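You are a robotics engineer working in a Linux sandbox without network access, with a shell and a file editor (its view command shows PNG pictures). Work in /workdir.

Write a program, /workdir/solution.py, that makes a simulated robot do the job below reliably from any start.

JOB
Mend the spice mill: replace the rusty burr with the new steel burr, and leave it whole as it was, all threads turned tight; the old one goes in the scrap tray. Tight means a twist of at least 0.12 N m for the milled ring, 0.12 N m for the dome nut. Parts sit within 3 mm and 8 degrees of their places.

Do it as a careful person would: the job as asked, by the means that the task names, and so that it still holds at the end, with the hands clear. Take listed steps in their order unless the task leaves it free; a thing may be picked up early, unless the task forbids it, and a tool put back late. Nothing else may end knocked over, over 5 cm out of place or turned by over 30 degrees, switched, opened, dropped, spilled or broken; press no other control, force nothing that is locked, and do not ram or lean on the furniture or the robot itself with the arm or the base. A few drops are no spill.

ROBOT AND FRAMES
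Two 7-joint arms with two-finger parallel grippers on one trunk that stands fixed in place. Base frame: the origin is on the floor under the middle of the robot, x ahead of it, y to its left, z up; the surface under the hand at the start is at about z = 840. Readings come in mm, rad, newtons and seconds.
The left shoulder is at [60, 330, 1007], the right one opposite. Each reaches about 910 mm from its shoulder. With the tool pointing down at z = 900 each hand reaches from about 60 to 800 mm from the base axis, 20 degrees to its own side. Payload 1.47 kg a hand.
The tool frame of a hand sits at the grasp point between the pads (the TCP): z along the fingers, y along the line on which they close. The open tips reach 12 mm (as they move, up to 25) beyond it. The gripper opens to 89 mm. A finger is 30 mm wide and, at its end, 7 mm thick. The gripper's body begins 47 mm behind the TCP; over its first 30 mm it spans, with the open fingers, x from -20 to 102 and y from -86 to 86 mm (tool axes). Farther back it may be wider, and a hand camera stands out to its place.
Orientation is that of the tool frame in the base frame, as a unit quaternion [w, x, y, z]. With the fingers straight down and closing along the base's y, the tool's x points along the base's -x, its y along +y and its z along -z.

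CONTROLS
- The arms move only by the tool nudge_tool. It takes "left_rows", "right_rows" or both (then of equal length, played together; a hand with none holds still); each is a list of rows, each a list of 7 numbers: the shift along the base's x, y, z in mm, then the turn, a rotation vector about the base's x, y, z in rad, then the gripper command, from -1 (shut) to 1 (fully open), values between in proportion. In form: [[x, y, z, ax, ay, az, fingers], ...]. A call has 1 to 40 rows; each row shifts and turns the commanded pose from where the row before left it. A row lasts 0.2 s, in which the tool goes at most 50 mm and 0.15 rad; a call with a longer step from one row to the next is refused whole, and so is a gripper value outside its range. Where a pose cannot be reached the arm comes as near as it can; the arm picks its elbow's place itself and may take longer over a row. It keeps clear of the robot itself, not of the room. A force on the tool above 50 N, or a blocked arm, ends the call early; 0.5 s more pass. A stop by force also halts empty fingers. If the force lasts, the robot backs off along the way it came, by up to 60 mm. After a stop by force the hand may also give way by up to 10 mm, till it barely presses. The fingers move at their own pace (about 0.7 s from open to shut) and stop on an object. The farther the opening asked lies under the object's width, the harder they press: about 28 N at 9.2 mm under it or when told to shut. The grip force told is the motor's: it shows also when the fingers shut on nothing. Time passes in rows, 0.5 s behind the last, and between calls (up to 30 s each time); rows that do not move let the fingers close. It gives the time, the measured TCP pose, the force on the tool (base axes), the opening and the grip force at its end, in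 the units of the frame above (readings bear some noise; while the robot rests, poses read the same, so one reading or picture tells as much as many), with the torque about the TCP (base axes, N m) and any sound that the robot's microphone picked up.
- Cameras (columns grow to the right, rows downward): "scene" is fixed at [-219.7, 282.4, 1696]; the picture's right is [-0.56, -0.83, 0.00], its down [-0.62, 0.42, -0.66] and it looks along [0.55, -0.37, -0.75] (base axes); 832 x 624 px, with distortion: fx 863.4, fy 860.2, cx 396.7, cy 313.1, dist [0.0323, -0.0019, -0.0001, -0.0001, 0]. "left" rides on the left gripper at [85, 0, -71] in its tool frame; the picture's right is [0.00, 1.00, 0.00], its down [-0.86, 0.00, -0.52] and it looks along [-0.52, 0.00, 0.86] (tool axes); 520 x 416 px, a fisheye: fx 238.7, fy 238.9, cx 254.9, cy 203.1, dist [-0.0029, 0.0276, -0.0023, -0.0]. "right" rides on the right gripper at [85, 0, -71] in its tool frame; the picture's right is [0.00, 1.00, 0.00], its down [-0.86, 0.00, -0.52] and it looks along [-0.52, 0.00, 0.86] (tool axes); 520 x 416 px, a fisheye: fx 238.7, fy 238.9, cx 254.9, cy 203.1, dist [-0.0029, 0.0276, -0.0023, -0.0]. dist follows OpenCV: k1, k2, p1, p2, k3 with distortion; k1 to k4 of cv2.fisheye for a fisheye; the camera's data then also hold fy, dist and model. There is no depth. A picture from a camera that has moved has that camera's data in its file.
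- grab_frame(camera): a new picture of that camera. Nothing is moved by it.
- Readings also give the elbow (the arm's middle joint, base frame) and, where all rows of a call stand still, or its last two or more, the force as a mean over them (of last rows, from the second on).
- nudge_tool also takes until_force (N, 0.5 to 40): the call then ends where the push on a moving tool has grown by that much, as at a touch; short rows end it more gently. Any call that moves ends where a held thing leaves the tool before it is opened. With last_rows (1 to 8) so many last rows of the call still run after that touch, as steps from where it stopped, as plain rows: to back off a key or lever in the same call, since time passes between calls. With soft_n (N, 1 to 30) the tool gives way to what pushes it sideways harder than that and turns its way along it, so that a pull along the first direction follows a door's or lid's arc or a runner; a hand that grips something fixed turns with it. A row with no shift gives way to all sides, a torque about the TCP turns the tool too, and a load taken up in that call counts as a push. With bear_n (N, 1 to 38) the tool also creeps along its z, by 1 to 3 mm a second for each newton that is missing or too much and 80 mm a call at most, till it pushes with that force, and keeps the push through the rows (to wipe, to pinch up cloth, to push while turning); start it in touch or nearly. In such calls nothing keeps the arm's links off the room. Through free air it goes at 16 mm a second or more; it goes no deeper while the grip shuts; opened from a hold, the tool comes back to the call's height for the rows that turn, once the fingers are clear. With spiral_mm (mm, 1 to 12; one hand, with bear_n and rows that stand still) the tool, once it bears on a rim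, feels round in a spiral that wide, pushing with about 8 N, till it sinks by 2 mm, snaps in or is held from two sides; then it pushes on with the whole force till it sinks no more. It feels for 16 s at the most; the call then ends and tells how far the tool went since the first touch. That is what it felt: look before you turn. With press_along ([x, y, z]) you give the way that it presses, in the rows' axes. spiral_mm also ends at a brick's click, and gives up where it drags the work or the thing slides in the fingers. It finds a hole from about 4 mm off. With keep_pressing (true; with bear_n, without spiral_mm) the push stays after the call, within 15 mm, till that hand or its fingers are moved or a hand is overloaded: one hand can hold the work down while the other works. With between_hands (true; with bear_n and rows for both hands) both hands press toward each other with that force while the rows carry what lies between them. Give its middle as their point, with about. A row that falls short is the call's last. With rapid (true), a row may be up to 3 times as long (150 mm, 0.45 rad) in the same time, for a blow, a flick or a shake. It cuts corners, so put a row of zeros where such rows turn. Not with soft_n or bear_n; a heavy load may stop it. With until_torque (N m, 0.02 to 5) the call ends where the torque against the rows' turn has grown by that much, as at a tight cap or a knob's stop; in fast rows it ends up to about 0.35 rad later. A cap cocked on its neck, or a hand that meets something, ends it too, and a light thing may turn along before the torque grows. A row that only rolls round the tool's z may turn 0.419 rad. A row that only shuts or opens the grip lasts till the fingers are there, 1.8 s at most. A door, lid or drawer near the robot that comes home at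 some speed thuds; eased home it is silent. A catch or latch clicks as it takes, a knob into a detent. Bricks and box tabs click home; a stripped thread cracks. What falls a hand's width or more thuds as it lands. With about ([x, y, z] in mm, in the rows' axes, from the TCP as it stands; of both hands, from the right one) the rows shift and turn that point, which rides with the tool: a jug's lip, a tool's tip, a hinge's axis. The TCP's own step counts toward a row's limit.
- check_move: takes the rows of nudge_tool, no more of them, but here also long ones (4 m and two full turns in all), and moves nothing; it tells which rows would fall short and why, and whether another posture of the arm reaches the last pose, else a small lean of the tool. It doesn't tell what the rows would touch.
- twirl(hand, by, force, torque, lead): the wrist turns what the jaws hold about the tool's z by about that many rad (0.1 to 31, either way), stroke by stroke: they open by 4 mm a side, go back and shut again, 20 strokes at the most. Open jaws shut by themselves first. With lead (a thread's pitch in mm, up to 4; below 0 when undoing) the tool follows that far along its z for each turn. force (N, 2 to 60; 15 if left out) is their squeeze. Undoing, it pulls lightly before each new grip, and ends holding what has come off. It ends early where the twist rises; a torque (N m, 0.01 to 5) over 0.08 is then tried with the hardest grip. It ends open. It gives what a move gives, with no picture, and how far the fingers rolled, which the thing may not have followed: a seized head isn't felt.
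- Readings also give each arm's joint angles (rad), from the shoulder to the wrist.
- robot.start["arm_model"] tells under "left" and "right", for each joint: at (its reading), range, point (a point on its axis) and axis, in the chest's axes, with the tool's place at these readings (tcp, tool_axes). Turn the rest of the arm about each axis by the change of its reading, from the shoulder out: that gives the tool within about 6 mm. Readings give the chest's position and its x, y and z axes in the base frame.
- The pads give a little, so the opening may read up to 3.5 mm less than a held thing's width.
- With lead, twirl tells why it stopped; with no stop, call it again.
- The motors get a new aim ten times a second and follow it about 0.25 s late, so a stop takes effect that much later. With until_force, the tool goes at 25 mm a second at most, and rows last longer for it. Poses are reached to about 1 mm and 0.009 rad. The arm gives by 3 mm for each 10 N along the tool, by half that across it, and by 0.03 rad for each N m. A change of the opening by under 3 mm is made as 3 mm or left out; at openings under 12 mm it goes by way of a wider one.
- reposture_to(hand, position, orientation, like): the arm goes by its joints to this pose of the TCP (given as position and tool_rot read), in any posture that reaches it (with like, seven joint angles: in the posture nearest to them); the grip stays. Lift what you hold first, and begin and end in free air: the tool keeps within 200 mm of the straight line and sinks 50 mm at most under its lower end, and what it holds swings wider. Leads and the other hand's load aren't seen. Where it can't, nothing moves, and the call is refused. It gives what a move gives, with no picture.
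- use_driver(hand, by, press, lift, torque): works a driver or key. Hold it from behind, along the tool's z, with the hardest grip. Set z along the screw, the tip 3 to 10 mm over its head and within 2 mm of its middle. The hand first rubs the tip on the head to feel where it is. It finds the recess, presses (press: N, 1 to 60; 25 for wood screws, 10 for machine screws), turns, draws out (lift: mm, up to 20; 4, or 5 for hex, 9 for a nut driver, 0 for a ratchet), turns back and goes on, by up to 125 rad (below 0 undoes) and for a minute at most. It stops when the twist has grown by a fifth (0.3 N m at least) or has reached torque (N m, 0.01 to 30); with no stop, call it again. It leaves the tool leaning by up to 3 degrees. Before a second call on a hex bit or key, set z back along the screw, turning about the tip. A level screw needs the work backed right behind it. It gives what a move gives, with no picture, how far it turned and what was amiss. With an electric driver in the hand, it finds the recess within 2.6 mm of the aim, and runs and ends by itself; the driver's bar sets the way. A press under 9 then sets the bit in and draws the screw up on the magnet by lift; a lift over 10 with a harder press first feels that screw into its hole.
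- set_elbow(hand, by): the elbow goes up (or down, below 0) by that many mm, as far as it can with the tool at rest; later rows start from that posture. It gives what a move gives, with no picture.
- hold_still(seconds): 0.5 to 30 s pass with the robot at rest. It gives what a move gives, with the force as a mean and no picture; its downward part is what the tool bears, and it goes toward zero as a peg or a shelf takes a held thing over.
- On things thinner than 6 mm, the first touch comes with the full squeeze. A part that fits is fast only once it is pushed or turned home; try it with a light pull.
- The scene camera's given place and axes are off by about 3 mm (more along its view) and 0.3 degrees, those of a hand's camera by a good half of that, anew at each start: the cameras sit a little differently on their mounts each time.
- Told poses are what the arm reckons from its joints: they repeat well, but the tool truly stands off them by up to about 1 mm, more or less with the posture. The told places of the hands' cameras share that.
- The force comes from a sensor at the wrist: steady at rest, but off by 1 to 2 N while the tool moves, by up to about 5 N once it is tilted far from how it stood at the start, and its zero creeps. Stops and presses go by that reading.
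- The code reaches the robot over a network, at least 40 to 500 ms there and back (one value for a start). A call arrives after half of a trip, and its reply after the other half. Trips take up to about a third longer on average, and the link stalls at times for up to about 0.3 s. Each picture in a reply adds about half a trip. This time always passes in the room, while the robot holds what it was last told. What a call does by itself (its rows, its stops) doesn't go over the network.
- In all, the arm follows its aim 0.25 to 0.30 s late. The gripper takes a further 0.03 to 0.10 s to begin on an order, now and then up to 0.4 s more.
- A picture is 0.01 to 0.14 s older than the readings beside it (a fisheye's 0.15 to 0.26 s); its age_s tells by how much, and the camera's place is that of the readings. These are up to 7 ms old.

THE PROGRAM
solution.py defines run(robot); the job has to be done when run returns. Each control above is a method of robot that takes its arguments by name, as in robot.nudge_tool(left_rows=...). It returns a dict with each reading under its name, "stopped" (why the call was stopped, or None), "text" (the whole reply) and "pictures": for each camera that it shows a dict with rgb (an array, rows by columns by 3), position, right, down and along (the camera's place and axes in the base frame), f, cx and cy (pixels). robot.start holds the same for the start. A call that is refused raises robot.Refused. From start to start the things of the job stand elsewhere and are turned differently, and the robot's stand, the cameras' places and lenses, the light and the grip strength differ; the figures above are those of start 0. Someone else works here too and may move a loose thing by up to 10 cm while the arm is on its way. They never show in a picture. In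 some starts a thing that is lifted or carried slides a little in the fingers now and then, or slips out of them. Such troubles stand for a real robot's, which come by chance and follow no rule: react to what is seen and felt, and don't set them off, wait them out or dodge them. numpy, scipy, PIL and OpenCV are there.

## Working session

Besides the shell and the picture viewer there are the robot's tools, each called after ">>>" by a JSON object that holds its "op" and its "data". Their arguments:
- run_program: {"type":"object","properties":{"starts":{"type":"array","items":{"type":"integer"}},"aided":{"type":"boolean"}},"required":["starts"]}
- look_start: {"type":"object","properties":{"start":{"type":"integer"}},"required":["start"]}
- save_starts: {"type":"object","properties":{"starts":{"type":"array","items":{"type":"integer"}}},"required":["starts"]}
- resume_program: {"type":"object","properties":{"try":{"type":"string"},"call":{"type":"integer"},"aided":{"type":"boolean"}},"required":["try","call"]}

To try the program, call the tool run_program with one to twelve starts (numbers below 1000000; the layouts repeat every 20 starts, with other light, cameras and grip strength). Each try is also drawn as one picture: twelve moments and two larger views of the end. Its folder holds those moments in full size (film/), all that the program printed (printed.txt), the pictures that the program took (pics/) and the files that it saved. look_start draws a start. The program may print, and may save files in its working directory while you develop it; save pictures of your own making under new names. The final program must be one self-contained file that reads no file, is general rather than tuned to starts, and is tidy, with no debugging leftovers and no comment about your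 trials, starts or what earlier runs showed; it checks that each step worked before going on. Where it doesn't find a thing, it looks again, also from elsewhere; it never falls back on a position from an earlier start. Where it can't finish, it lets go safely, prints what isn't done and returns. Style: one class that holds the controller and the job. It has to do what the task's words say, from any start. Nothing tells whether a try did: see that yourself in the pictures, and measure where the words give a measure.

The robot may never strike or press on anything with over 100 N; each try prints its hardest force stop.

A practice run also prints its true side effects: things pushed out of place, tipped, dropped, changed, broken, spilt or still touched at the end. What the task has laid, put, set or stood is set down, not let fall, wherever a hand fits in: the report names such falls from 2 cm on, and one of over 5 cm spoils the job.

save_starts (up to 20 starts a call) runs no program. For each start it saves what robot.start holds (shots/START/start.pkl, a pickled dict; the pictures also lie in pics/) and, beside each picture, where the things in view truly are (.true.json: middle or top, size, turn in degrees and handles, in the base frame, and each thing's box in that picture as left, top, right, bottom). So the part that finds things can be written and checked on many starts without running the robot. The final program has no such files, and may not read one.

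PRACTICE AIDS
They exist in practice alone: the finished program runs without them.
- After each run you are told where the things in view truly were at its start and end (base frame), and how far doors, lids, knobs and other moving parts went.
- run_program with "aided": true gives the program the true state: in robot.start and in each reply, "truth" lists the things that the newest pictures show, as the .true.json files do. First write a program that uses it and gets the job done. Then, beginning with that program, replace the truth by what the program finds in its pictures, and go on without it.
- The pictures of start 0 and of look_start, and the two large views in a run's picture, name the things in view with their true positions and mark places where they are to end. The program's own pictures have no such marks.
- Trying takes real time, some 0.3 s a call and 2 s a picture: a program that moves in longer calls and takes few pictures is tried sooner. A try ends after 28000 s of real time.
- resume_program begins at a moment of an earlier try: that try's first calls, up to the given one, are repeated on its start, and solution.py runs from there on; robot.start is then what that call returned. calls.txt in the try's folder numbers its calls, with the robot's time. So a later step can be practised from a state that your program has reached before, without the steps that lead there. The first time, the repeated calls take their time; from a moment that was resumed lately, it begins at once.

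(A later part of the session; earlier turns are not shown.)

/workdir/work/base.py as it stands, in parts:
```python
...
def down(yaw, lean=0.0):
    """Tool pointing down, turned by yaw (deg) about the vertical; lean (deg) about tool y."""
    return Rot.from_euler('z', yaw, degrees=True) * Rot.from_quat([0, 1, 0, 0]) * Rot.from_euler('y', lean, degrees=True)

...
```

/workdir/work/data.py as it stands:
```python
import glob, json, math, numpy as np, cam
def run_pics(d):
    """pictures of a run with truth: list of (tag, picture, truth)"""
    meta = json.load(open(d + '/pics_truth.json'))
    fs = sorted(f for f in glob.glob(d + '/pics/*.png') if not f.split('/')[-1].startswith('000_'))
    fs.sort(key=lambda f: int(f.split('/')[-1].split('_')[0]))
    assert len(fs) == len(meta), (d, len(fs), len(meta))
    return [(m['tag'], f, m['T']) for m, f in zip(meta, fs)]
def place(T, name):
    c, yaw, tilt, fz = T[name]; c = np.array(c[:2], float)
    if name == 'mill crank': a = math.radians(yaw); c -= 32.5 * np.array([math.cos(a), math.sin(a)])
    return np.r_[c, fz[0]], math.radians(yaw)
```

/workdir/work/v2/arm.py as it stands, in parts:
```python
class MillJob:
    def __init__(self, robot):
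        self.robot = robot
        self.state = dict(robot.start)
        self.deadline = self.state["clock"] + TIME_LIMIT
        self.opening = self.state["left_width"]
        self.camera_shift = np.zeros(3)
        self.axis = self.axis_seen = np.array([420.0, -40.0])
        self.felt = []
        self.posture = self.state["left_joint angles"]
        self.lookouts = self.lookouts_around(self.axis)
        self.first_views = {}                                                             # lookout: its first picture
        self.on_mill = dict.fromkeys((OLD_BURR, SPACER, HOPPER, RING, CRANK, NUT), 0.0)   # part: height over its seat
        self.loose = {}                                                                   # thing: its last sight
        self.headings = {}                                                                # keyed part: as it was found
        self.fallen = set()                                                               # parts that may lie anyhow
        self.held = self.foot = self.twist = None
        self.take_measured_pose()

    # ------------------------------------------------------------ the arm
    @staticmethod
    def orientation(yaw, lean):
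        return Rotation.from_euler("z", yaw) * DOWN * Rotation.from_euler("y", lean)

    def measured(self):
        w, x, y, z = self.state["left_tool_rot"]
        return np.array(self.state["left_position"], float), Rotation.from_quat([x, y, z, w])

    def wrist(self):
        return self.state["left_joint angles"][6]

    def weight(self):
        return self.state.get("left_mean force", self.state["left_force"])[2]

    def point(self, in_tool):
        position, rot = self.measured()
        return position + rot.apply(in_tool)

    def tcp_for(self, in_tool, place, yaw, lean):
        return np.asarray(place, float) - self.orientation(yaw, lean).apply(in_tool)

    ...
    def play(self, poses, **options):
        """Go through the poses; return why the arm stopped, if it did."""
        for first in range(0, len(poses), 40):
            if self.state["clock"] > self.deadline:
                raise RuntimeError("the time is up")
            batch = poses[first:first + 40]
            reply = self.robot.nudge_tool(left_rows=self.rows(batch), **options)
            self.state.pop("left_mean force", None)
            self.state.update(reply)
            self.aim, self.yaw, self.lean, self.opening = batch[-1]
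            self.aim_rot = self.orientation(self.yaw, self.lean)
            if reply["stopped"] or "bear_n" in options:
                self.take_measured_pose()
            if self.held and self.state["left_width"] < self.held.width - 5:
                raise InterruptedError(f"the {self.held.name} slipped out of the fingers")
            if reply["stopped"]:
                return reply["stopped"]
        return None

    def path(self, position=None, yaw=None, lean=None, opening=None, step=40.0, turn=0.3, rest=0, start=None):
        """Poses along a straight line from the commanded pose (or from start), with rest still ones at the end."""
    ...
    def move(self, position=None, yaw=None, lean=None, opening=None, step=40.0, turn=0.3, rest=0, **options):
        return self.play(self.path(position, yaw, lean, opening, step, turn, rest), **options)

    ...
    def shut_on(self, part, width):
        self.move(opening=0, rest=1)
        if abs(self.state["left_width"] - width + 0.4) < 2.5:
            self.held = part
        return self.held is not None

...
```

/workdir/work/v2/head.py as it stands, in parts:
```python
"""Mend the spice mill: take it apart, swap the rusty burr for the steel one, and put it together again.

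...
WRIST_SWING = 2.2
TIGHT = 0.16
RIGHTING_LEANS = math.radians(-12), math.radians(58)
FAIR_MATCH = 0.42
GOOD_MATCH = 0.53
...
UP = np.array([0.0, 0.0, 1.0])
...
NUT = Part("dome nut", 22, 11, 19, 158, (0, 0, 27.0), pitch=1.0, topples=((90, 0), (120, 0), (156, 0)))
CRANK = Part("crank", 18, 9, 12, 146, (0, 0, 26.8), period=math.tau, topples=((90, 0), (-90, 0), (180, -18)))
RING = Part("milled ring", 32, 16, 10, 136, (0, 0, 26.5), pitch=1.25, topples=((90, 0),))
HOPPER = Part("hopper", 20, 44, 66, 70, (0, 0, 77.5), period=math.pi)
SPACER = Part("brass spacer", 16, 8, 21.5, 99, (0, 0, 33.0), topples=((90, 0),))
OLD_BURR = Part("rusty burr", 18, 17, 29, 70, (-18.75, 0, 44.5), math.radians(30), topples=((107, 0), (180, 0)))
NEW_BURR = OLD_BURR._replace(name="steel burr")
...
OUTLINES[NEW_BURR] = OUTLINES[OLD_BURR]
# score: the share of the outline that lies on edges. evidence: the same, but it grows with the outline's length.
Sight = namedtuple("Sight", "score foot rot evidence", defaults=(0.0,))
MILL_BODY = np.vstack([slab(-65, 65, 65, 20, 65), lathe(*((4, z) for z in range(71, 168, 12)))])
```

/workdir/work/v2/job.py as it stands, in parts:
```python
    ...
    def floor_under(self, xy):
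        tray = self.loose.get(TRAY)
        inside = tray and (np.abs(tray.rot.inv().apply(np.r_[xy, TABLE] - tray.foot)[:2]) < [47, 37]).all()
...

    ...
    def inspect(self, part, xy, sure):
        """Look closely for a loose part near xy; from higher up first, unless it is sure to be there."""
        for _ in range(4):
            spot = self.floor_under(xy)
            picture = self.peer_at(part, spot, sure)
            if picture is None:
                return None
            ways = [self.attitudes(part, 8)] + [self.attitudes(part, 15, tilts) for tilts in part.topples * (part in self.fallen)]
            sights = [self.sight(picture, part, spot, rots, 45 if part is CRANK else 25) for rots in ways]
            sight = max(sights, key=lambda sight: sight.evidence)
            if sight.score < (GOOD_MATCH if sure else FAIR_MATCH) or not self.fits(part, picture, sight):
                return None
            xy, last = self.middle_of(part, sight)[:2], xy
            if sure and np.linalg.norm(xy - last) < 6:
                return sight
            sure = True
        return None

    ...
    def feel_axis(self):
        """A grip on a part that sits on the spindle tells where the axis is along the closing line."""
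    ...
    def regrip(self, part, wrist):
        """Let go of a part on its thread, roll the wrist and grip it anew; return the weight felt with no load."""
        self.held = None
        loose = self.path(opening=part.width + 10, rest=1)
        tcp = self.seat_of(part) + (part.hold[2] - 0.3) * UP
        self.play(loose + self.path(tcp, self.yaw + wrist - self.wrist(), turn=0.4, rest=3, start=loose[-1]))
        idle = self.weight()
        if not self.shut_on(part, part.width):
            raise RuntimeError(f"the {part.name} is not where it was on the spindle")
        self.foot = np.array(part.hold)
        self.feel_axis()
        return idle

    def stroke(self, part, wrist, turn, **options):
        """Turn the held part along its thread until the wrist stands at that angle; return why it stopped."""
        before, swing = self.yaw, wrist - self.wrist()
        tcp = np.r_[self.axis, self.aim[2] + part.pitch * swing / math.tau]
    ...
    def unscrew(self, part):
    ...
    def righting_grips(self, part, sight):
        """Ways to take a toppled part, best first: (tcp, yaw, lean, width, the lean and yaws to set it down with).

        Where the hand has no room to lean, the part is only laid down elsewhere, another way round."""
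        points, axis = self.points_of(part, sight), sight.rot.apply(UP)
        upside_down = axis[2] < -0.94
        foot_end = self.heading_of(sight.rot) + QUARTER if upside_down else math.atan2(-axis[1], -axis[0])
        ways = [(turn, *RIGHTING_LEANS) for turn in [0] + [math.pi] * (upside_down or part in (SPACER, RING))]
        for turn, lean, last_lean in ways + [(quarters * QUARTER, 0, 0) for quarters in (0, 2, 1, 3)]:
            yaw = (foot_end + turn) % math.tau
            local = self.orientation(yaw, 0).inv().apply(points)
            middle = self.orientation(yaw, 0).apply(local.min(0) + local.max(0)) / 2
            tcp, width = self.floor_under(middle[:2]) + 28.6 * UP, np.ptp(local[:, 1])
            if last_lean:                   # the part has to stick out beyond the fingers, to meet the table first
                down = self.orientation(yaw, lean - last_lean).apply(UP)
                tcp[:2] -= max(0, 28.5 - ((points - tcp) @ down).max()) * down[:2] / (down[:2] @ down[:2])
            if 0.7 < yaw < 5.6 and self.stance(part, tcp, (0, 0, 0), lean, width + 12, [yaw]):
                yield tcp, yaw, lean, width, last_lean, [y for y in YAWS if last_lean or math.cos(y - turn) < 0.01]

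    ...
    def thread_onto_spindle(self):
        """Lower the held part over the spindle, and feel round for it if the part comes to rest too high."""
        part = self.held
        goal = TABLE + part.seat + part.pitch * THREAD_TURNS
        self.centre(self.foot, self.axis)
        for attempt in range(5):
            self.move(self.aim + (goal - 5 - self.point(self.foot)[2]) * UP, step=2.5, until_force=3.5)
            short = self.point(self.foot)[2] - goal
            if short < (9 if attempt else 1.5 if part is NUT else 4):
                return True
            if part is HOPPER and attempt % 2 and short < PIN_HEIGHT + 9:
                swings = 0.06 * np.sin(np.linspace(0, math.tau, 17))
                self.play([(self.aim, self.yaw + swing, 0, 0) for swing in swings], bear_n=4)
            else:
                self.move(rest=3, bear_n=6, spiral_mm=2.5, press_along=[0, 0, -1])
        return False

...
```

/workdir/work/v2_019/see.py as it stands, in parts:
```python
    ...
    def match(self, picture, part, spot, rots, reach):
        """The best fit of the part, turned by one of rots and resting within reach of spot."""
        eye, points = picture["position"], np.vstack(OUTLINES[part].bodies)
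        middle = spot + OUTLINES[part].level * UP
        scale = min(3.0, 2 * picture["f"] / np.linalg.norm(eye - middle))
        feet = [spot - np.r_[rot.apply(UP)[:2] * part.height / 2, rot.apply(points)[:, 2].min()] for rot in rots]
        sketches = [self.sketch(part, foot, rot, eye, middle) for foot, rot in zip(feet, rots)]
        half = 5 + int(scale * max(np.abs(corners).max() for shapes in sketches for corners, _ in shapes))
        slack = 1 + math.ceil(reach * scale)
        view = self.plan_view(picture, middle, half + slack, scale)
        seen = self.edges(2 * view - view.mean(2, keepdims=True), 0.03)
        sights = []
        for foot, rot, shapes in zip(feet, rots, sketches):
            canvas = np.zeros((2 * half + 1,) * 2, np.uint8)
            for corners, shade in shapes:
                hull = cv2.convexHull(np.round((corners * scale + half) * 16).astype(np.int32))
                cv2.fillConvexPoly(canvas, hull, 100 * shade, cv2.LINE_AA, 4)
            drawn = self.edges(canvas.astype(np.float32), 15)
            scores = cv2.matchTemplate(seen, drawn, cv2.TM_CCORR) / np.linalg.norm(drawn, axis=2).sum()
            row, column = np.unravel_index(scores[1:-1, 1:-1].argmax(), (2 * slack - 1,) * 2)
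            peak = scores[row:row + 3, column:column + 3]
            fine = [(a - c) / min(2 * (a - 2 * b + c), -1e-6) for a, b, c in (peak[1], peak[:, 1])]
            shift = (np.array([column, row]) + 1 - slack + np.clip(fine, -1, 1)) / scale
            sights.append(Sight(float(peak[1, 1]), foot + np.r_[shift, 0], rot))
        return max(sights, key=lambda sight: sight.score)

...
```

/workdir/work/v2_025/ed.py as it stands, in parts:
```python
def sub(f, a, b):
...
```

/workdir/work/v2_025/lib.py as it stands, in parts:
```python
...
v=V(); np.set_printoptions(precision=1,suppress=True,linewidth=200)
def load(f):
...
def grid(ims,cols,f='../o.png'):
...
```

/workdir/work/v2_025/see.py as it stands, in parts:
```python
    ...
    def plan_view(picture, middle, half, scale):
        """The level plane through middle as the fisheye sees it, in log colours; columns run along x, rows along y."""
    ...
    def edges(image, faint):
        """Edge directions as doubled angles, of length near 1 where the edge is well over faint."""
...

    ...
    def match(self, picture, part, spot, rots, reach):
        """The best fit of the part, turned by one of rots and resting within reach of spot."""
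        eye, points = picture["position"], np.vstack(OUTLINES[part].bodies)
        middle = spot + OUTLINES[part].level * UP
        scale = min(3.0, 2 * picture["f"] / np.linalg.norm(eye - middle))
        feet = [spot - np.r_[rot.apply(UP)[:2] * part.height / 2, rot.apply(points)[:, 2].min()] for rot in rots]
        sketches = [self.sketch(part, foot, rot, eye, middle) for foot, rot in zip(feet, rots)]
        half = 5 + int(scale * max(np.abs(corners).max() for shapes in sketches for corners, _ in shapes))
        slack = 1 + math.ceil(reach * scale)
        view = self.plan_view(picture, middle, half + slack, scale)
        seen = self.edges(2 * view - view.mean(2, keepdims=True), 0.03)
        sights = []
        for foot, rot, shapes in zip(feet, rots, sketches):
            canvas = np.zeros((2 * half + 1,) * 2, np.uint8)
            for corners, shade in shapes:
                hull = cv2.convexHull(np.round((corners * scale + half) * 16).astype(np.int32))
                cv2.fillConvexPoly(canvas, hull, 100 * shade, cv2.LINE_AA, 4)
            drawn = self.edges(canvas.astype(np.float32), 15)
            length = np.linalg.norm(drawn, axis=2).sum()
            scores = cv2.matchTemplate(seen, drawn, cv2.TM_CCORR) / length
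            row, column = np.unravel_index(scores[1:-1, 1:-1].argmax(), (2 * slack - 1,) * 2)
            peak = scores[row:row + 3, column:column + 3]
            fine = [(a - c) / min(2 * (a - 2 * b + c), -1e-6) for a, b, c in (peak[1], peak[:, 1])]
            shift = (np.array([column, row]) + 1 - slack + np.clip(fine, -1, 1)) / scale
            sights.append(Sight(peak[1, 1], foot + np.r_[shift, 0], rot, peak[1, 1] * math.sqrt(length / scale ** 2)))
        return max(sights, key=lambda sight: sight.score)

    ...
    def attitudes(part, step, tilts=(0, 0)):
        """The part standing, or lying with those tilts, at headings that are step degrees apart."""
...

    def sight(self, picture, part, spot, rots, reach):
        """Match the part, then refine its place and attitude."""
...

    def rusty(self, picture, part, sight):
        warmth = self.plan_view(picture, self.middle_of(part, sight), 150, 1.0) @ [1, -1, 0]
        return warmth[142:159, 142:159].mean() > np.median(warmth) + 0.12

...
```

```bash
cd /workdir/work/v2; cat lib.py t8.py; ls ../../runs/026_start30/pics | head -5; ls ../../runs/025_start25/ ../../runs/025_start25/pics | head -20; grep '## inspect' ../../runs/026_start30/log.txt | tail -22 | cut -c1-170
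```

```text
import sys; sys.path.insert(0,'..')
import data,cam,glob,json,time
exec(open('head.py').read()+'class V:\n'+open('see.py').read())
v=V(); np.set_printoptions(precision=1,suppress=True,linewidth=200)
def load(f):
    p=cam.load(f); p['position']=np.array(p['position'],float); return p
def overlay(p,part,s,size=380,half=None,draw=True):
    mid=np.r_[s.foot[:2],s.foot[2]]+s.rot.apply(UP)*part.height/2
    sh=v.sketch(part,s.foot,s.rot,p['position'],mid)
    half=half or 8+max(np.abs(c).max() for c,_ in sh); sc=size/2/half
    im=np.clip(np.exp(v.plan_view(p,mid,size//2,sc))-25,0,255).astype(np.uint8)
    cv=np.zeros(im.shape[:2],np.uint8)
    for c,shade in sh: cv2.fillConvexPoly(cv,cv2.convexHull(np.round((c*sc+size//2)*16).astype(np.int32)),100*shade,8,4)
    if draw: im[cv2.Canny(cv,40,80)>0]=(0,255,255)
    im=np.ascontiguousarray(im[::-1]); cv2.putText(im,'%.2f'%s.score,(4,18),0,0.6,(255,255,255),2)
    return im
def grid(ims,cols,f='../o.png'):
    ims=list(ims)
    while len(ims)%cols: ims.append(ims[0]*0)
    cam.save(f,np.vstack([np.hstack(ims[i:i+cols]) for i in range(0,len(ims),cols)]))
from lib import *
R=data.run_pics('/workdir/runs/'+sys.argv[1]) if 0 else None
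import os
def pics(d):
    meta=json.load(open(d+'/pics_truth.json'))
    fs=sorted(glob.glob(d+'/pics/*_left.png'),key=lambda f:int(f.split('/')[-1].split('_')[0]))
    return list(zip(meta,fs[-len(meta):]))
NAMES={'dome nut':NUT,'mill crank':CRANK,'brass spacer':SPACER,'new steel burr':NEW_BURR,'mill hopper':HOPPER,'milled ring':RING}
def cases(d):
    out=[]
    for m,f in pics(d):
        if not m['tag'].startswith('inspect'): continue
        p=load(f); along=np.array(p['along']); right=np.array(p['right']); down=np.array(p['down'])
        x=-0.857*down-0.515*along; z=-0.515*down+0.857*along; tcp=p['position']-85*x+71*z
        for n,part in NAMES.items():
            if n in m['T'] and np.linalg.norm(np.array(m['T'][n][0][:2])-tcp[:2])<(45 if part is CRANK else 15): out.append((part,p,m['T'][n],tcp,m['n']))
    return out
if __name__=='__main__':
    C=[c for c in cases('/workdir/runs/023_start25') if c[2][2]>20 or c[0] in (NUT,)]
    ims=[]
    for part,p,T,tcp,n in C:
        print(part.name,n,T,tcp)
        h=50 if part is CRANK else 28
        im=np.clip(np.exp(v.plan_view(p,np.array(T[0]),120,120/h))-25,0,255).astype(np.uint8)[::-1].copy()
        cv2.putText(im,'%d t%d z%d'%(n,T[2],tcp[2]),(4,16),0,0.5,(255,255,255),1); ims.append(im)
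    grid(ims,6)
000_left.json
000_left.png
000_right.json
000_right.png
000_scene.json
../../runs/025_start25/:
calls.txt
film
film.png
log.txt
pics
pics_truth.json
printed.txt
solution.py

../../runs/025_start25/pics:
260_left.json
260_left.png
267_left.json
267_left.png
272_left.json
272_left.png
276_left.json
276_left.png
279_left.json
   ## inspect dome nut [340.5 130.4] False -> S(0.57 [340.9 126.2 858.4] h-120.8 t147) axis [419.9 -79.9] TRUE [340, 132] y-146 t0 z840 
   ## inspect dome nut [380.5 189.6] False -> None axis [419.9 -79.9] TRUE [380, 191] y153 t0 z840 
   ## inspect dome nut [378.2 193.5] False -> None axis [419.9 -79.9] TRUE [380, 191] y153 t0 z840 
   ## inspect dome nut [594.2  50.5] False -> None axis [419.9 -79.9] TRUE [380, 191] y153 t0 z840 
   ## inspect dome nut [381.2 250.5] False -> None axis [419.9 -79.9] TRUE [380, 191] y153 t0 z840 
   ## inspect dome nut [379.7 193.7] False -> None axis [419.9 -79.9] TRUE [380, 191] y153 t0 z840 
   ## inspect dome nut [541.5 262.7] False -> None axis [419.9 -79.9] TRUE [380, 191] y153 t0 z840 
   ## inspect dome nut [381.2 188.5] False -> None axis [419.9 -79.9] TRUE [380, 191] y153 t0 z840 
   ## inspect dome nut [ 589.2 -169.5] False -> None axis [419.9 -79.9] TRUE [380, 191] y153 t0 z840 
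   ## inspect dome nut [380.9 190.6] False -> S(0.54 [380.8 185.8 858.4] h-120.8 t147) axis [419.9 -79.9] TRUE [380, 191] y153 t0 z840 
   ## inspect dome nut [450.5 210.6] False -> S(0.56 [450.3 205.9 858.4] h-120.0 t149) axis [419.9 -79.9] TRUE [450, 212] y96 t0 z840 
   ## inspect dome nut [350.5 140.1] False -> S(0.56 [350.7 137.1 858.3] h-121.5 t146) axis [419.9 -79.9] TRUE [350, 143] y34 t0 z840 
   ## inspect dome nut [400.4 199.8] False -> S(0.56 [400.6 195.5 858.3] h-120.0 t146) axis [419.9 -79.9] TRUE [400, 201] y-26 t0 z840 
   ## inspect dome nut [340.1 129.4] False -> S(0.54 [338.9 123.5 858.9] h160.5 t156) axis [419.9 -79.9] TRUE [340, 130] y-82 t0 z840 
   ## inspect dome nut [335.9 115. ] False -> S(0.74 [305.  137.4 858.3] h180.0 t145) axis [419.9 -79.9] TRUE [306, 140] y-141 t156 z835 
   ## inspect dome nut [381.2 190.3] False -> S(0.62 [389.9 188.5 854.6] h-41.3 t115) axis [419.9 -79.9] TRUE [384, 181] y31 t121 z834 
   ## inspect dome nut [460.1 210.2] False -> S(0.55 [462.6 219.7 858.3] h-121.5 t146) axis [419.9 -79.9] TRUE [462, 226] y-96 t0 z840 
   ## inspect dome nut [350.2 140.9] False -> S(0.57 [350.4 135.9 858.3] h-121.5 t146) axis [419.9 -79.9] TRUE [350, 142] y-154 t0 z840 
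   ## inspect dome nut [399.6 198.9] False -> S(0.53 [399.5 194.8 858.3] h-120.0 t145) axis [419.9 -79.9] TRUE [399, 200] y146 t0 z840 
   ## inspect dome nut [339.9 141.3] False -> S(0.54 [340.1 135.  858.3] h-121.5 t146) axis [419.9 -79.9] TRUE [340, 140] y84 t0 z840 
   ## inspect dome nut [399.9 200.5] False -> S(0.53 [400.  195.4 858.3] h-120.0 t145) axis [419.9 -79.9] TRUE [400, 201] y28 t0 z840 
   ## inspect dome nut [339.9 139.4] False -> S(0.56 [339.8 134.2 858.3] h-121.5 t146) axis [419.9 -79.9] TRUE [340, 140] y-34 t0 z840 
```

```bash
cd /workdir/work/v2; cat > t9.py <<'EOF'
from lib import *
import pickle,os
NAMES={'dome nut':NUT,'mill crank':CRANK,'brass spacer':SPACER,'new steel burr':NEW_BURR,'rusty burr':OLD_BURR,'mill hopper':HOPPER,'milled ring':RING}
def pics(d):
    meta=json.load(open(d+'/pics_truth.json'))
    fs=sorted(glob.glob(d+'/pics/*_left.png'),key=lambda f:int(f.split('/')[-1].split('_')[0]))
    return list(zip(meta,fs[-len(meta):])) if len(fs)>=len(meta) else []
def cases(d):
    out=[]
    for m,f in pics(d):
        if 'inspect' not in m['tag']: continue
        p=load(f); along=np.array(p['along']); right=np.array(p['right']); down=np.array(p['down'])
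        x=-0.857*down-0.515*along; z=-0.515*down+0.857*along; tcp=p['position']-85*x+71*z
        for n,part in NAMES.items():
            if n in m['T'] and np.linalg.norm(np.array(m['T'][n][0][:2])-tcp[:2])<(45 if part is CRANK else 15): out.append((part,p,m['T'][n],tcp,d.split('/')[-1][1:].replace('_start','.')+'/%d'%m['n']))
    return out
def allcases(pat='0[2-9]*'):
    return [c for d in sorted(glob.glob('/workdir/runs/'+pat)) if os.path.exists(d+'/pics_truth.json') for c in cases(d)]
if __name__=='__main__':
    C=[c for c in allcases() if c[0] is NUT and c[3][2]<940]
    print(len(C)); seen={}; ims=[]
    for part,p,T,tcp,n in C:
        k=(n.split('/')[0],T[2]//10); seen[k]=seen.get(k,0)+1
        if seen[k]>(2 if T[2] else 1): continue
        im=np.clip(np.exp(v.plan_view(p,np.array(T[0]),100,100/24))-25,0,255).astype(np.uint8)[::-1].copy()
        cv2.putText(im,'%s t%d'%(n,T[2]),(4,16),0,0.5,(255,255,255),1); ims.append(im)
    grid(ims,6)
EOF
python t9.py
```

```text
29
```

View /workdir/work/o.png

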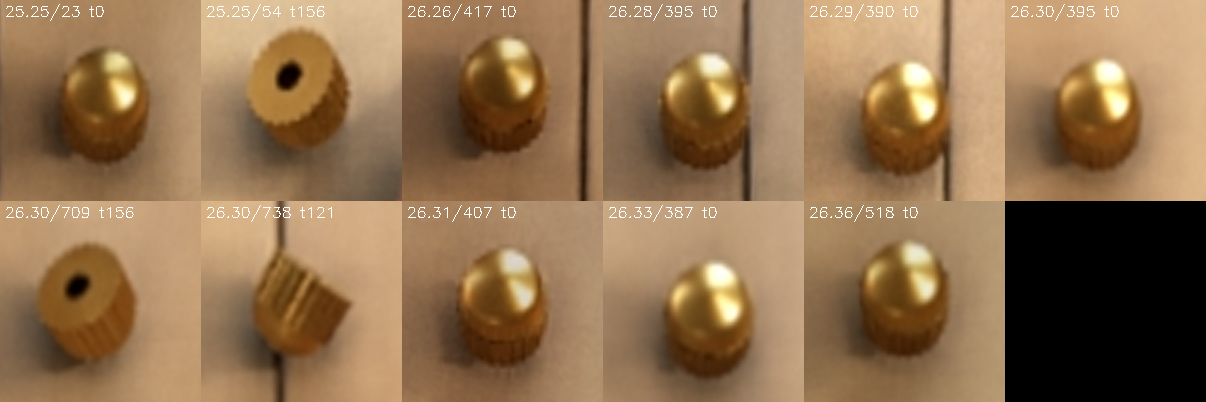

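```bash
cd /workdir/work/v2; cat > t10.py <<'EOF'
from t9 import *
C=[c for c in allcases() if c[0].topples]
seen={}; R=[]
for part,p,T,tcp,n in C:
    far=tcp[2]>960; k=(part.name,n.split('/')[0],T[2]//10,far); seen[k]=seen.get(k,0)+1
    if seen[k]>(2 if T[2] else 1): continue
    spot=np.r_[T[0][:2],844. if T[3][0]>842 and T[2]<5 else 840.]
    ways=[v.attitudes(part,8)]+[v.attitudes(part,15,t) for t in part.topples]
    S=[v.sight(p,part,spot,r,45 if part is CRANK else 25) for r in ways]
    R.append((part.name,n,T[2],far,[(float(s.score),float((s.evidence/s.score)**2),round(math.degrees(math.acos(np.clip(s.rot.apply(UP)[2],-1,1))))) for s in S]))
pickle.dump(R,open('../att.pkl','wb'))
for r in sorted(R,key=lambda r:(r[0],r[2],r[3])): print(r[0][:8],r[1],'t%d'%r[2],'far' if r[3] else '',' '.join('%.2f/%d@%d'%s for s in r[4]))
EOF
time python t10.py
```

```text
brass sp 25.25/76 t0  0.77/122@0 0.45/118@99
brass sp 26.26/264 t0  0.80/123@0 0.45/118@80
brass sp 26.27/270 t0  0.81/121@0 0.42/118@79
brass sp 26.28/269 t0  0.82/122@0 0.42/119@101
brass sp 26.29/262 t0  0.70/121@0 0.57/127@101
brass sp 26.30/263 t0  0.73/121@0 0.45/67@96
brass sp 26.31/274 t0  0.82/122@0 0.43/115@83
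brass sp 26.33/259 t0  0.82/121@0 0.61/125@101
brass sp 26.36/292 t0  0.76/123@0 0.57/129@101
brass sp 26.36/390 t0 far 0.79/166@0 0.43/93@89
brass sp 25.25/107 t90  0.34/120@0 0.67/101@92
brass sp 25.25/244 t90  0.32/120@0 0.61/68@87
brass sp 25.25/103 t90 far 0.40/158@0 0.74/94@88
brass sp 25.25/254 t90 far 0.39/157@0 0.73/94@90
brass sp 26.36/360 t90 far 0.37/160@0 0.76/95@90
brass sp 26.36/364 t90 far 0.36/158@0 0.77/95@90
crank 25.25/171 t0  0.66/264@0 0.35/229@91 0.36/224@93 0.47/287@161
crank 26.26/392 t0  0.66/265@0 0.36/226@79 0.35/222@92 0.57/289@162
crank 26.27/374 t0  0.69/264@0 0.34/234@101 0.38/233@101 0.55/288@162
crank 26.28/371 t0  0.67/264@0 0.33/229@93 0.35/222@90 0.52/283@157
crank 26.29/367 t0  0.71/264@0 0.38/223@92 0.29/228@92 0.50/287@161
crank 26.30/371 t0  0.72/264@0 0.40/223@94 0.38/221@88 0.52/291@163
crank 26.31/379 t0  0.65/264@0 0.39/227@79 0.36/224@93 0.56/287@161
crank 26.33/363 t0  0.73/264@0 0.35/223@92 0.35/225@96 0.51/287@161
crank 26.36/493 t0  0.72/266@0 0.33/229@92 0.37/224@91 0.54/287@161
crank 25.25/225 t0 far 0.67/417@0 0.36/317@91 0.40/348@91 0.46/436@161
crank 26.27/392 t78  0.34/269@0 0.36/228@100 0.71/219@87 0.39/283@157
crank 26.27/396 t78  0.26/278@0 0.36/227@100 0.65/303@85 0.44/287@157
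crank 26.27/416 t78 far 0.39/388@0 0.38/300@101 0.77/319@87 0.50/414@162
crank 26.27/442 t78 far 0.38/382@0 0.32/436@95 0.77/320@89 0.34/392@167
dome nut 25.25/23 t0  0.76/76@0 0.61/77@94 0.62/77@120 0.59/130@147
dome nut 26.26/417 t0  0.78/77@0 0.60/77@88 0.57/78@123 0.59/133@156
dome nut 26.28/395 t0  0.72/76@0 0.60/77@87 0.49/77@122 0.54/138@156
dome nut 26.29/390 t0  0.67/75@0 0.62/76@90 0.54/76@122 0.50/137@159
dome nut 26.30/395 t0  0.73/74@0 0.60/75@88 0.57/76@123 0.56/141@147
dome nut 26.31/407 t0  0.78/76@0 0.61/78@93 0.53/141@117 0.55/137@156
dome nut 26.33/387 t0  0.82/76@0 0.61/76@90 0.61/77@120 0.62/135@156
dome nut 26.36/518 t0  0.79/77@0 0.61/77@86 0.58/78@120 0.61/135@156
dome nut 26.30/407 t0 far 0.77/98@0 0.67/101@96 0.66/101@126 0.62/169@156
dome nut 25.25/186 t90 far 0.28/97@0 0.33/99@90 0.29/99@123 0.26/181@145
dome nut 25.25/310 t90 far 0.29/95@0 0.32/95@84 0.23/98@120 0.23/172@156
dome nut 26.30/738 t121  0.45/76@0 0.52/76@90 0.57/75@119 0.40/138@153
dome nut 26.30/734 t121 far 0.53/96@0 0.65/98@83 0.71/97@110 0.47/165@159
dome nut 25.25/54 t156  0.83/78@0 0.81/80@91 0.73/79@126 0.78/143@153
dome nut 26.30/709 t156  0.85/76@0 0.78/78@98 0.73/77@127 0.74/129@145
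dome nut 25.25/50 t156 far 0.87/99@0 0.79/104@82 0.74/102@120 0.82/187@154
milled r 25.25/284 t0  0.77/188@0 0.43/178@87
milled r 26.26/324 t0  0.76/190@0 0.40/178@88
milled r 26.27/319 t0  0.76/187@0 0.45/180@85
milled r 26.28/316 t0  0.78/188@0 0.41/176@88
milled r 26.29/312 t0  0.71/187@0 0.42/177@93
milled r 26.30/313 t0  0.73/187@0 0.45/176@93
milled r 26.31/323 t0  0.76/188@0 0.41/180@85
milled r 26.33/305 t0  0.77/187@0 0.48/176@92
milled r 26.36/441 t0  0.77/189@0 0.44/179@94
milled r 26.26/336 t0 far 0.81/253@0 0.37/121@90
milled r 25.25/316 t90 far 0.25/256@0 0.72/124@90
rusty bu 26.26/231 t0  0.71/163@0 0.45/100@107 0.38/186@180
rusty bu 26.27/233 t0  0.76/160@0 0.42/175@98 0.38/184@180
rusty bu 26.28/237 t0  0.76/160@0 0.43/179@108 0.37/185@180
rusty bu 26.29/228 t0  0.71/160@0 0.36/170@117 0.36/184@180
rusty bu 26.30/230 t0  0.73/159@0 0.40/169@116 0.37/184@180
rusty bu 26.31/243 t0  0.70/160@0 0.43/179@109 0.39/185@180
rusty bu 26.33/226 t0  0.73/159@0 0.44/175@101 0.37/184@180
rusty bu 26.36/254 t0  0.75/162@0 0.44/182@109 0.37/186@180
steel bu 25.25/122 t0  0.70/160@0 0.38/111@107 0.42/185@180
steel bu 26.26/30 t0  0.72/160@0 0.34/129@102 0.38/185@180
steel bu 26.27/28 t0  0.69/159@0 0.36/177@108 0.39/184@180
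steel bu 26.28/37 t0  0.70/161@0 0.40/181@110 0.39/187@180
steel bu 26.29/29 t0  0.67/160@0 0.33/103@107 0.39/184@180
steel bu 26.30/33 t0  0.67/159@0 0.47/104@105 0.45/183@180
steel bu 26.31/30 t0  0.70/161@0 0.44/180@108 0.39/187@180
steel bu 26.33/28 t0  0.77/160@0 0.43/180@111 0.46/184@180
steel bu 26.36/260 t0  0.70/161@0 0.35/105@101 0.36/185@180
steel bu 26.26/24 t0 far 0.67/217@0 0.37/139@106 0.45/233@180
steel bu 26.27/24 t0 far 0.64/217@0 0.46/140@114 0.43/234@180
steel bu 26.28/31 t0 far 0.72/219@0 0.35/140@107 0.41/236@180
steel bu 26.29/25 t0 far 0.63/217@0 0.37/137@107 0.46/234@180
steel bu 26.30/27 t0 far 0.64/217@0 0.46/140@110 0.51/232@180
steel bu 26.31/24 t0 far 0.64/217@0 0.43/141@101 0.42/233@180
steel bu 26.33/24 t0 far 0.74/218@0 0.44/140@118 0.48/235@180
steel bu 26.36/48 t0 far 0.68/218@0 0.38/239@109 0.38/233@180
steel bu 25.25/156 t107  0.19/159@0 0.56/105@103 0.22/187@180
steel bu 25.25/150 t107 far 0.34/214@0 0.52/141@98 0.21/233@180
real	1m43.831s
user	1m43.344s
sys	0m1.603s
```

```bash
cd /workdir/runs; f=026_start36/log.txt; n=$(grep -n '## grip steel' $f | sed -n 1p | cut -d: -f1); sed -n "$((n-3)),$((n+75))p" $f | grep -v 'stance\|rise<\|unwind' | cut -c1-250
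```

```text
270 453.8 grip<take p 382.0 -198.3 888.0 F 0.5 0.2 0.4 tz 0.0 w 32.1 q 1.55 1.44 
271 454.6 centre<grip p 382.7 -197.6 888.1 F 0.3 0.0 0.2 tz 0.02 w 32.1 q 1.55 1.44 
272 455.9 shut_on<grip p 382.7 -197.6 888.2 F 0.2 0.0 0.3 tz 0.0 w 17.6 q 1.55 1.44 
   ## grip steel burr S(0.70 [ 388.7 -197.9  840. ] h0.0 t0) [3.14] -> True axis [369.7 -79.9] TRUE [389, -197] y-145 t0 z841 
273 457.1 pick_up<take p 382.4 -197.7 908.0 F 0.1 0.1 -0.8 tz 0.0 w 17.6 q 1.55 1.42 
275 462.4 travel<fit p 369.2 -73.4 1074.2 F -0.3 0.6 -0.9 tz 0.03 w 17.6 q 1.66 -0.81 
276 463.3 travel<fit p 369.0 -72.6 1067.4 F -0.2 0.7 -0.9 tz 0.03 w 17.6 q 1.66 -0.82 
277 464.7 fit<carry p 368.9 -72.7 1067.6 F -0.1 0.6 -0.9 tz 0.03 w 17.6 q 1.66 -0.82 
278 465.6 centre<thread_onto_spindle p 369.6 -73.6 1067.4 F 0.1 0.7 -0.8 tz 0.02 w 17.6 q 1.66 -0.82 
279 474.2 thread_onto_spindle<fit p 369.9 -74.0 968.2 F 0.0 0.8 -0.7 tz 0.03 w 17.6 q 1.77 -1.05 
280 476.1 thread_onto_spindle<fit p 370.1 -74.1 957.6 F -0.2 0.8 0.4 tz 0.04 w 17.6 q 1.78 -1.1 stopped in row 6: FORCE
   ## thread_onto_spindle -> True axis [369.7 -79.9] TRUE [370, -80] y125 t0 z910 
281 477.3 release<fit p 370.1 -74.1 957.6 F -0.2 0.7 0.3 tz 0.05 w 29.2 q 1.78 -1.1 
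282 479.4 fit<carry p 369.5 -73.5 1055.2 F 0.1 0.4 -0.1 tz 0.02 w 29.2 q 1.65 -0.85 
283 480.8 travel<mill_from_above p 369.5 -79.9 1077.1 F 0.0 0.8 0.6 tz 0.02 w 60.5 q 1.61 -0.72 
284 481.9 mill_from_above<watch_mill p 369.4 -79.9 1076.8 F 0.0 0.6 0.4 tz 0.02 w 60.5 q 1.61 -0.72 
285 481.9 PIC 27 mill_from_above<watch_mill<fit
   ## mill_from_above [369.7 -79.9] -> [pic S(0.89 [370.  -80.3 905. ] h90.0 t0)] axis [369.7 -79.9] TRUE [370, -80] y-90 t0 z840 
   ## carry steel burr . -> None axis [369.7 -79.9] TRUE [370, -80] y125 t0 z910 
289 488.1 travel<peer_at p 489.5 188.6 1055.1 F -0.1 0.4 0.1 tz 0.02 w 88.8 q 0.63 -1.23 
290 489.6 travel<peer_at p 489.2 188.6 926.9 F -0.1 0.8 0.7 tz 0.03 w 88.8 q 0.61 -1.25 
291 491.4 peer_at<inspect p 489.6 189.4 927.0 F -0.1 0.6 0.4 tz 0.02 w 88.8 q 0.61 -1.25 
292 491.4 PIC 28 peer_at<inspect<find
   ## inspect brass spacer [489.6 189. ] True -> S(0.76 [489.4 188.7 840. ] h0.0 t0) axis [369.7 -79.9] TRUE [490, 189] y-90 t0 z840 
   ## locate brass spacer -> S(0.76 [489.4 188.7 840. ] h0.0 t0) axis [369.7 -79.9] TRUE [490, 189] y-90 t0 z840 
294 493.2 travel<grip p 490.0 188.9 900.1 F -0.2 0.4 0.2 tz 0.03 w 30.0 q 0.61 -1.26 
295 494.0 centre<grip p 490.0 188.9 900.3 F -0.1 0.5 0.2 tz 0.02 w 30.0 q 0.61 -1.26 
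296 494.9 centre<grip p 490.0 188.9 900.3 F -0.2 0.6 0.2 tz 0.02 w 30.0 q 0.61 -1.26 
297 496.7 grip<take p 489.1 189.0 872.0 F 0.0 0.6 0.3 tz 0.02 w 30.0 q 0.6 -1.27 
298 498.0 shut_on<grip p 489.3 188.9 872.9 F 0.0 0.6 0.4 tz 0.03 w 15.9 q 0.6 -1.27 
   ## grip brass spacer S(0.76 [489.4 188.7 840. ] h0.0 t0) [1.57] -> True axis [369.7 -79.9] TRUE [489, 189] y-90 t0 z840 
299 499.2 pick_up<take p 489.0 188.9 892.7 F 0.0 0.7 0.0 tz 0.02 w 15.9 q 0.6 -1.26 
301 504.4 travel<fit p 370.6 -79.5 1058.6 F -0.2 0.8 0.3 tz 0.02 w 15.9 q 0.84 -0.64 
302 505.2 travel<fit p 370.1 -78.4 1052.2 F 0.1 0.5 0.0 tz 0.03 w 15.9 q 0.84 -0.64 
303 506.7 fit<carry p 370.3 -78.7 1052.0 F 0.0 0.5 0.1 tz 0.02 w 15.9 q 0.84 -0.64 
304 507.5 centre<thread_onto_spindle p 370.3 -78.7 1052.0 F 0.0 0.4 0.2 tz 0.02 w 15.9 q 0.84 -0.64 
305 508.4 centre<thread_onto_spindle p 370.0 -80.5 1051.8 F 0.1 0.6 0.1 tz 0.02 w 15.9 q 0.84 -0.64 
306 515.0 thread_onto_spindle<fit p 369.6 -80.2 982.8 F -0.1 0.8 0.6 tz 0.02 w 15.9 q 0.83 -0.64 stopped in row 30: FORCE
307 519.5 thread_onto_spindle<fit p 368.9 -79.5 982.8 F -0.9 2.2 6.0 tz 0.02 w 15.9 q 0.83 -0.64 the left tool went since the first touch: [-0.8, 0.8, -0.1] | stopped in row 4: it sank and bears again, or is held from two sides
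308 520.7 thread_onto_spindle<fit p 369.4 -79.7 982.7 F 0.1 0.6 0.9 tz 0.02 w 15.9 q 0.83 -0.64 stopped in row 3: FORCE
309 525.7 thread_onto_spindle<fit p 370.3 -79.8 982.4 F 0.5 1.3 6.4 tz 0.02 w 15.9 q 0.82 -0.65 the left tool went since the first touch: [0.9, -0.5, -0.2] | stopped in row 4: it sank and bears again, or is held from two sides
310 526.9 thread_onto_spindle<fit p 370.2 -79.7 982.4 F 0.0 0.8 0.5 tz 0.01 w 15.9 q 0.82 -0.65 stopped in row 3: FORCE
311 533.8 thread_onto_spindle<fit p 369.3 -78.9 982.1 F -0.7 1.6 6.0 tz 0.02 w 15.9 q 0.81 -0.65 the left tool went since the first touch: [-1.0, 1.0, -0.3] | stopped in row 4: it sank and bears again, or is held from two sides
312 534.9 thread_onto_spindle<fit p 369.5 -78.9 982.1 F 0.2 0.8 0.8 tz 0.01 w 15.9 q 0.81 -0.65 stopped in row 3: FORCE
313 541.2 thread_onto_spindle<fit p 369.1 -78.6 981.6 F 0.2 -0.0 6.0 tz 0.02 w 15.9 q 0.8 -0.66 the left tool went since the first touch: [-0.6, 0.7, -0.6] | stopped in row 4: it sank and bears again, or is held from two sides
314 542.4 thread_onto_spindle<fit p 369.7 -79.0 981.6 F 0.1 0.7 0.4 tz 0.02 w 15.9 q 0.8 -0.67 stopped in row 3: FORCE
315 547.5 thread_onto_spindle<fit p 370.0 -79.2 981.2 F 0.4 0.9 6.3 tz 0.03 w 15.9 q 0.8 -0.67 the left tool went since the first touch: [0.7, -0.5, -0.3] | stopped in row 4: it sank and bears again, or is held from two sides
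   ## thread_onto_spindle -> False axis [369.7 -79.9] TRUE [370, -80] y-84 t0 z939 
316 551.0 lift_off<fit p 370.4 -79.0 1049.6 F 0.0 0.7 -0.1 tz 0.02 w 15.9 q 0.79 -0.67 
   ## lift_off -> True axis [369.7 -79.9] TRUE [371, -80] y-84 t0 z1007 
319 555.5 travel<overviews p 370.3 249.7 1057.8 F 0.2 0.3 -0.1 tz 0.02 w 15.9 q 0.55 -1.21 
320 556.5 overviews<free_spots p 370.3 249.8 1057.7 F 0.2 0.3 0.0 tz 0.02 w 15.9 q 0.55 -1.21 
321 556.5 PIC 29 overviews<free_spots<fit
   ## free_spots brass spacer -> [[499.7 170.1 840. ] [289.7 340.1 840. ] [489.7 290.1 840. ] [289.7 290.1 840. ]] axis [369.7 -79.9] TRUE [370, 249] y-83 t0 z1015 
322 558.8 travel<set_down p 500.6 170.0 1057.9 F 0.0 0.5 0.2 tz 0.02 w 15.9 q 0.59 -1.23 
323 560.8 travel<set_down p 500.3 171.1 903.9 F 0.0 0.4 0.1 tz 0.03 w 15.9 q 0.57 -1.27 
324 562.3 set_down<park p 500.7 170.8 886.0 F 0.1 0.5 0.0 tz 0.02 w 15.9 q 0.56 -1.28 
325 563.9 set_down<park p 501.2 170.5 882.1 F 0.1 0.6 0.7 tz 0.02 w 15.9 q 0.56 -1.28 stopped in row 5: FORCE
326 565.1 release<set_down p 501.2 170.5 882.1 F 0.1 0.5 0.5 tz 0.03 w 28.1 q 0.56 -1.28 
327 566.2 set_down<park p 500.5 170.7 922.1 F -0.1 0.3 0.0 tz 0.02 w 28.1 q 0.56 -1.26 
   ## set_down [499.7 170.1 840. ] 1.57 0.03 -> True axis [369.7 -79.9] TRUE [370, -80] y-90 t0 z840 
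329 570.1 travel<mill_from_above p 369.3 -80.0 1078.3 F 0.0 0.4 0.4 tz 0.02 w 59.9 q 0.81 -0.63 
330 571.2 mill_from_above<watch_mill p 369.0 -79.3 1078.2 F 0.2 0.6 0.2 tz 0.02 w 59.9 q 0.81 -0.63 
331 571.2 PIC 30 mill_from_above<watch_mill<fit
   ## mill_from_above [369.7 -79.9] -> [pic S(0.90 [370.  -80.2 905. ] h90.0 t0)] axis [369.7 -79.9] TRUE [370, -80] y-90 t0 z840 
333 573.9 travel<peer_at p 500.9 170.4 1055.8 F -0.1 0.5 0.1 tz 0.03 w 88.8 q 0.5 -1.22 
334 575.3 travel<peer_at p 500.4 169.9 926.9 F 0.1 0.6 0.3 tz 0.02 w 88.8 q 0.48 -1.23 
335 576.4 peer_at<inspect p 500.5 170.0 926.9 F 0.2 0.5 0.2 tz 0.02 w 88.8 q 0.48 -1.23 
336 576.4 PIC 31 peer_at<inspect<find
   ## inspect brass spacer [501.2 169.3] True -> S(0.80 [501. 169. 840.] h0.0 t0) axis [369.7 -79.9] TRUE [501, 169] y-82 t0 z840 
```

```bash
cd /workdir/work/v2; grep -ho 'gf [0-9.]*' ../../runs/*/printed.txt | sort | awk '{printf "%s ", $2}'; echo; cat > e.py <<'EOF'
from ed import *
sub('head.py', '''# score: the share of the outline that lies on edges. evidence: the same, but it grows with the outline's length.
Sight = namedtuple("Sight", "score foot rot evidence", defaults=(0.0,))
''', '''Sight = namedtuple("Sight", "score foot rot")       # score: the share of the outline that lies on edges
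''')
sub('head.py', 'TIGHT = 0.16\n', 'TIGHT = 0.16\nCRANK_DROOP = math.radians(4.5)\n')
sub('see.py', '''            length = np.linalg.norm(drawn, axis=2).sum()
            scores = cv2.matchTemplate(seen, drawn, cv2.TM_CCORR) / length
''', '''            scores = cv2.matchTemplate(seen, drawn, cv2.TM_CCORR) / np.linalg.norm(drawn, axis=2).sum()
''')
sub('see.py', ', rot, peak[1, 1] * math.sqrt(length / scale ** 2)))', ', rot))')
sub('see.py', '    def rusty(self', '''    def shows_hole(self, picture, sight):
        """Whether a black hole is seen in the foot: by its outline alone, the nut looks alike either way up."""
        red = self.plan_view(picture, sight.foot, 14, 2.0)[..., 0]
        return sight.rot.apply(UP)[2] < 0 and cv2.blur(red, (5, 5))[10:19, 10:19].min() < np.median(red) - 0.7

    def rusty(self''')
sub('job.py', 'sight = max(sights, key=lambda sight: sight.evidence)', 'sight = max(sights, key=lambda sight: sight.score + 0.3 * (part is NUT and self.shows_hole(picture, sight)))')
sub('arm.py', '''        self.held = self.foot = self.twist = None
''', '''        self.held = self.held_width = self.foot = self.twist = None
''')
sub('arm.py', 'self.state["left_width"] < self.held.width - 5', 'self.state["left_width"] < self.held_width - 5')
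sub('arm.py', '''        self.move(opening=0, rest=1)
        if abs(self.state["left_width"] - width + 0.4) < 2.5:
            self.held = part
''', '''        self.move(opening=0 if width < 45 else width - 15, rest=1)
        if abs(self.state["left_width"] - width + 0.4) < 1.5 + 0.05 * width:
            self.held, self.held_width = part, self.state["left_width"]
''')
sub('arm.py', '''    def measured(self):''', '''    @staticmethod
    def tip_reach(opening):
        """How far the finger tips stand beyond the TCP: they come forward as they close."""
        return 25 - 13 * ((opening - 16) / 73) ** 2

    def measured(self):''')
sub('job.py', '''            tcp, width = self.floor_under(middle[:2]) + 28.6 * UP, np.ptp(local[:, 1])
''', '''            width = np.ptp(local[:, 1])
            tcp = self.floor_under(middle[:2]) + (self.tip_reach(width) + 3.8) * UP
''')
sub('job.py', '''                tcp[:2] -= max(0, 28.5 - ((points - tcp) @ down).max()) * down[:2] / (down[:2] @ down[:2])
''', '''                fingers = self.tip_reach(width) * math.cos(last_lean) + 15 * math.sin(last_lean)
                tcp[:2] -= max(0, fingers + 2.5 - ((points - tcp) @ down).max()) * down[:2] / (down[:2] @ down[:2])
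''')
sub('job.py', '''            if short < (9 if attempt else 1.5 if part is NUT else 4):
                return True
''', '''            if short < (16 if part in (NEW_BURR, SPACER) else 9 if attempt else 1.5 if part is NUT else 4):
                return True
''')
sub('job.py', '''        self.feel_axis()
        if part.pitch:
            self.unscrew(part)''', '''        self.feel_axis()
        if part is CRANK:                   # its knob weighs it down, so it hangs cocked and has to be set level
            lean = -CRANK_DROOP * math.cos(self.twist)
            self.move(self.tcp_for(self.foot, self.point(self.foot), self.yaw, lean), lean=lean)
        if part.pitch:
            self.unscrew(part)''')
EOF
python e.py; cat > t11.py <<'EOF'
from t9 import *
for part,p,T,tcp,n in [c for c in allcases() if c[0] is NUT]:
    if n.startswith('26.30') and T[2]==0 and int(n.split('/')[1])>480: continue
    spot=np.r_[T[0][:2],840.]
    S=[v.sight(p,part,spot,r,25) for r in [v.attitudes(part,8)]+[v.attitudes(part,15,t) for t in part.topples]]
    def d(s):
        red = v.plan_view(p, s.foot, 14, 2.0)[..., 0]; return np.median(red)-cv2.blur(red, (5, 5))[10:19, 10:19].min()
    print(n,T[2],int(tcp[2]),' '.join('%.2f(%.2f)%s'%(s.score,d(s),'*'*int(v.shows_hole(p,s))) for s in S))
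EOF
python t11.py
```

```text
0.2 0.2 0.2 20.6 21.8 21.8 22.6 22.6 22.7 22.9 23.8 24.7 25.8 26.7 27.7 28.5 28.6 28.6 28.6 28.6 28.7 28.7 28.7 28.7 28.8 28.8 28.8 28.8 28.8 28.8 28.8 28.9 28.9 29.0 
25.25/23 0 922 0.76(0.00) 0.61(0.13) 0.62(0.02) 0.59(0.11)
25.25/50 156 989 0.87(0.61) 0.79(1.28) 0.74(0.80)* 0.82(1.40)*
25.25/54 156 923 0.83(0.18) 0.81(1.69)* 0.73(1.34)* 0.78(1.67)*
25.25/186 90 987 0.28(0.22) 0.33(0.01) 0.29(0.18) 0.26(0.13)
25.25/310 90 980 0.29(0.12) 0.32(0.36) 0.23(0.05) 0.23(0.13)
25.25/349 90 979 0.27(0.17) 0.27(0.01) 0.27(0.15) 0.23(0.13)
25.25/403 90 978 0.27(0.23) 0.36(0.58) 0.27(0.23) 0.29(0.17)
26.26/417 0 922 0.78(0.08) 0.60(0.29) 0.57(0.13) 0.59(0.17)
26.28/395 0 922 0.72(0.08) 0.60(0.26) 0.49(0.22) 0.54(0.16)
26.29/390 0 922 0.67(0.04) 0.62(0.21) 0.54(0.11) 0.50(0.14)
26.30/395 0 922 0.73(0.03) 0.60(0.27) 0.57(0.12) 0.56(0.16)
26.30/407 0 988 0.77(0.06) 0.67(0.10) 0.66(0.08) 0.62(0.07)
26.30/411 0 923 0.71(0.02) 0.61(0.18) 0.57(0.19) 0.56(0.14)
26.30/434 0 987 0.74(0.05) 0.62(0.15) 0.61(0.18) 0.58(0.10)
26.30/438 0 922 0.72(0.01) 0.61(0.21) 0.57(0.20) 0.55(0.15)
26.30/461 0 988 0.77(0.09) 0.64(0.13) 0.63(0.18) 0.63(0.16)
26.30/465 0 923 0.73(0.04) 0.62(0.17) 0.57(0.17) 0.57(0.17)
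26.30/709 156 922 0.85(0.05) 0.78(1.61)* 0.73(1.31)* 0.74(0.40)
26.30/734 121 988 0.53(0.03) 0.65(0.23) 0.71(0.31) 0.47(0.07)
26.30/738 121 923 0.45(0.06) 0.52(0.09) 0.57(0.22) 0.40(0.04)
26.31/407 0 922 0.78(0.03) 0.61(0.30) 0.53(0.02) 0.55(0.10)
26.33/387 0 923 0.82(0.04) 0.61(0.21) 0.61(0.10) 0.62(0.10)
26.36/518 0 923 0.79(0.02) 0.61(0.25) 0.58(0.03) 0.61(0.10)
```

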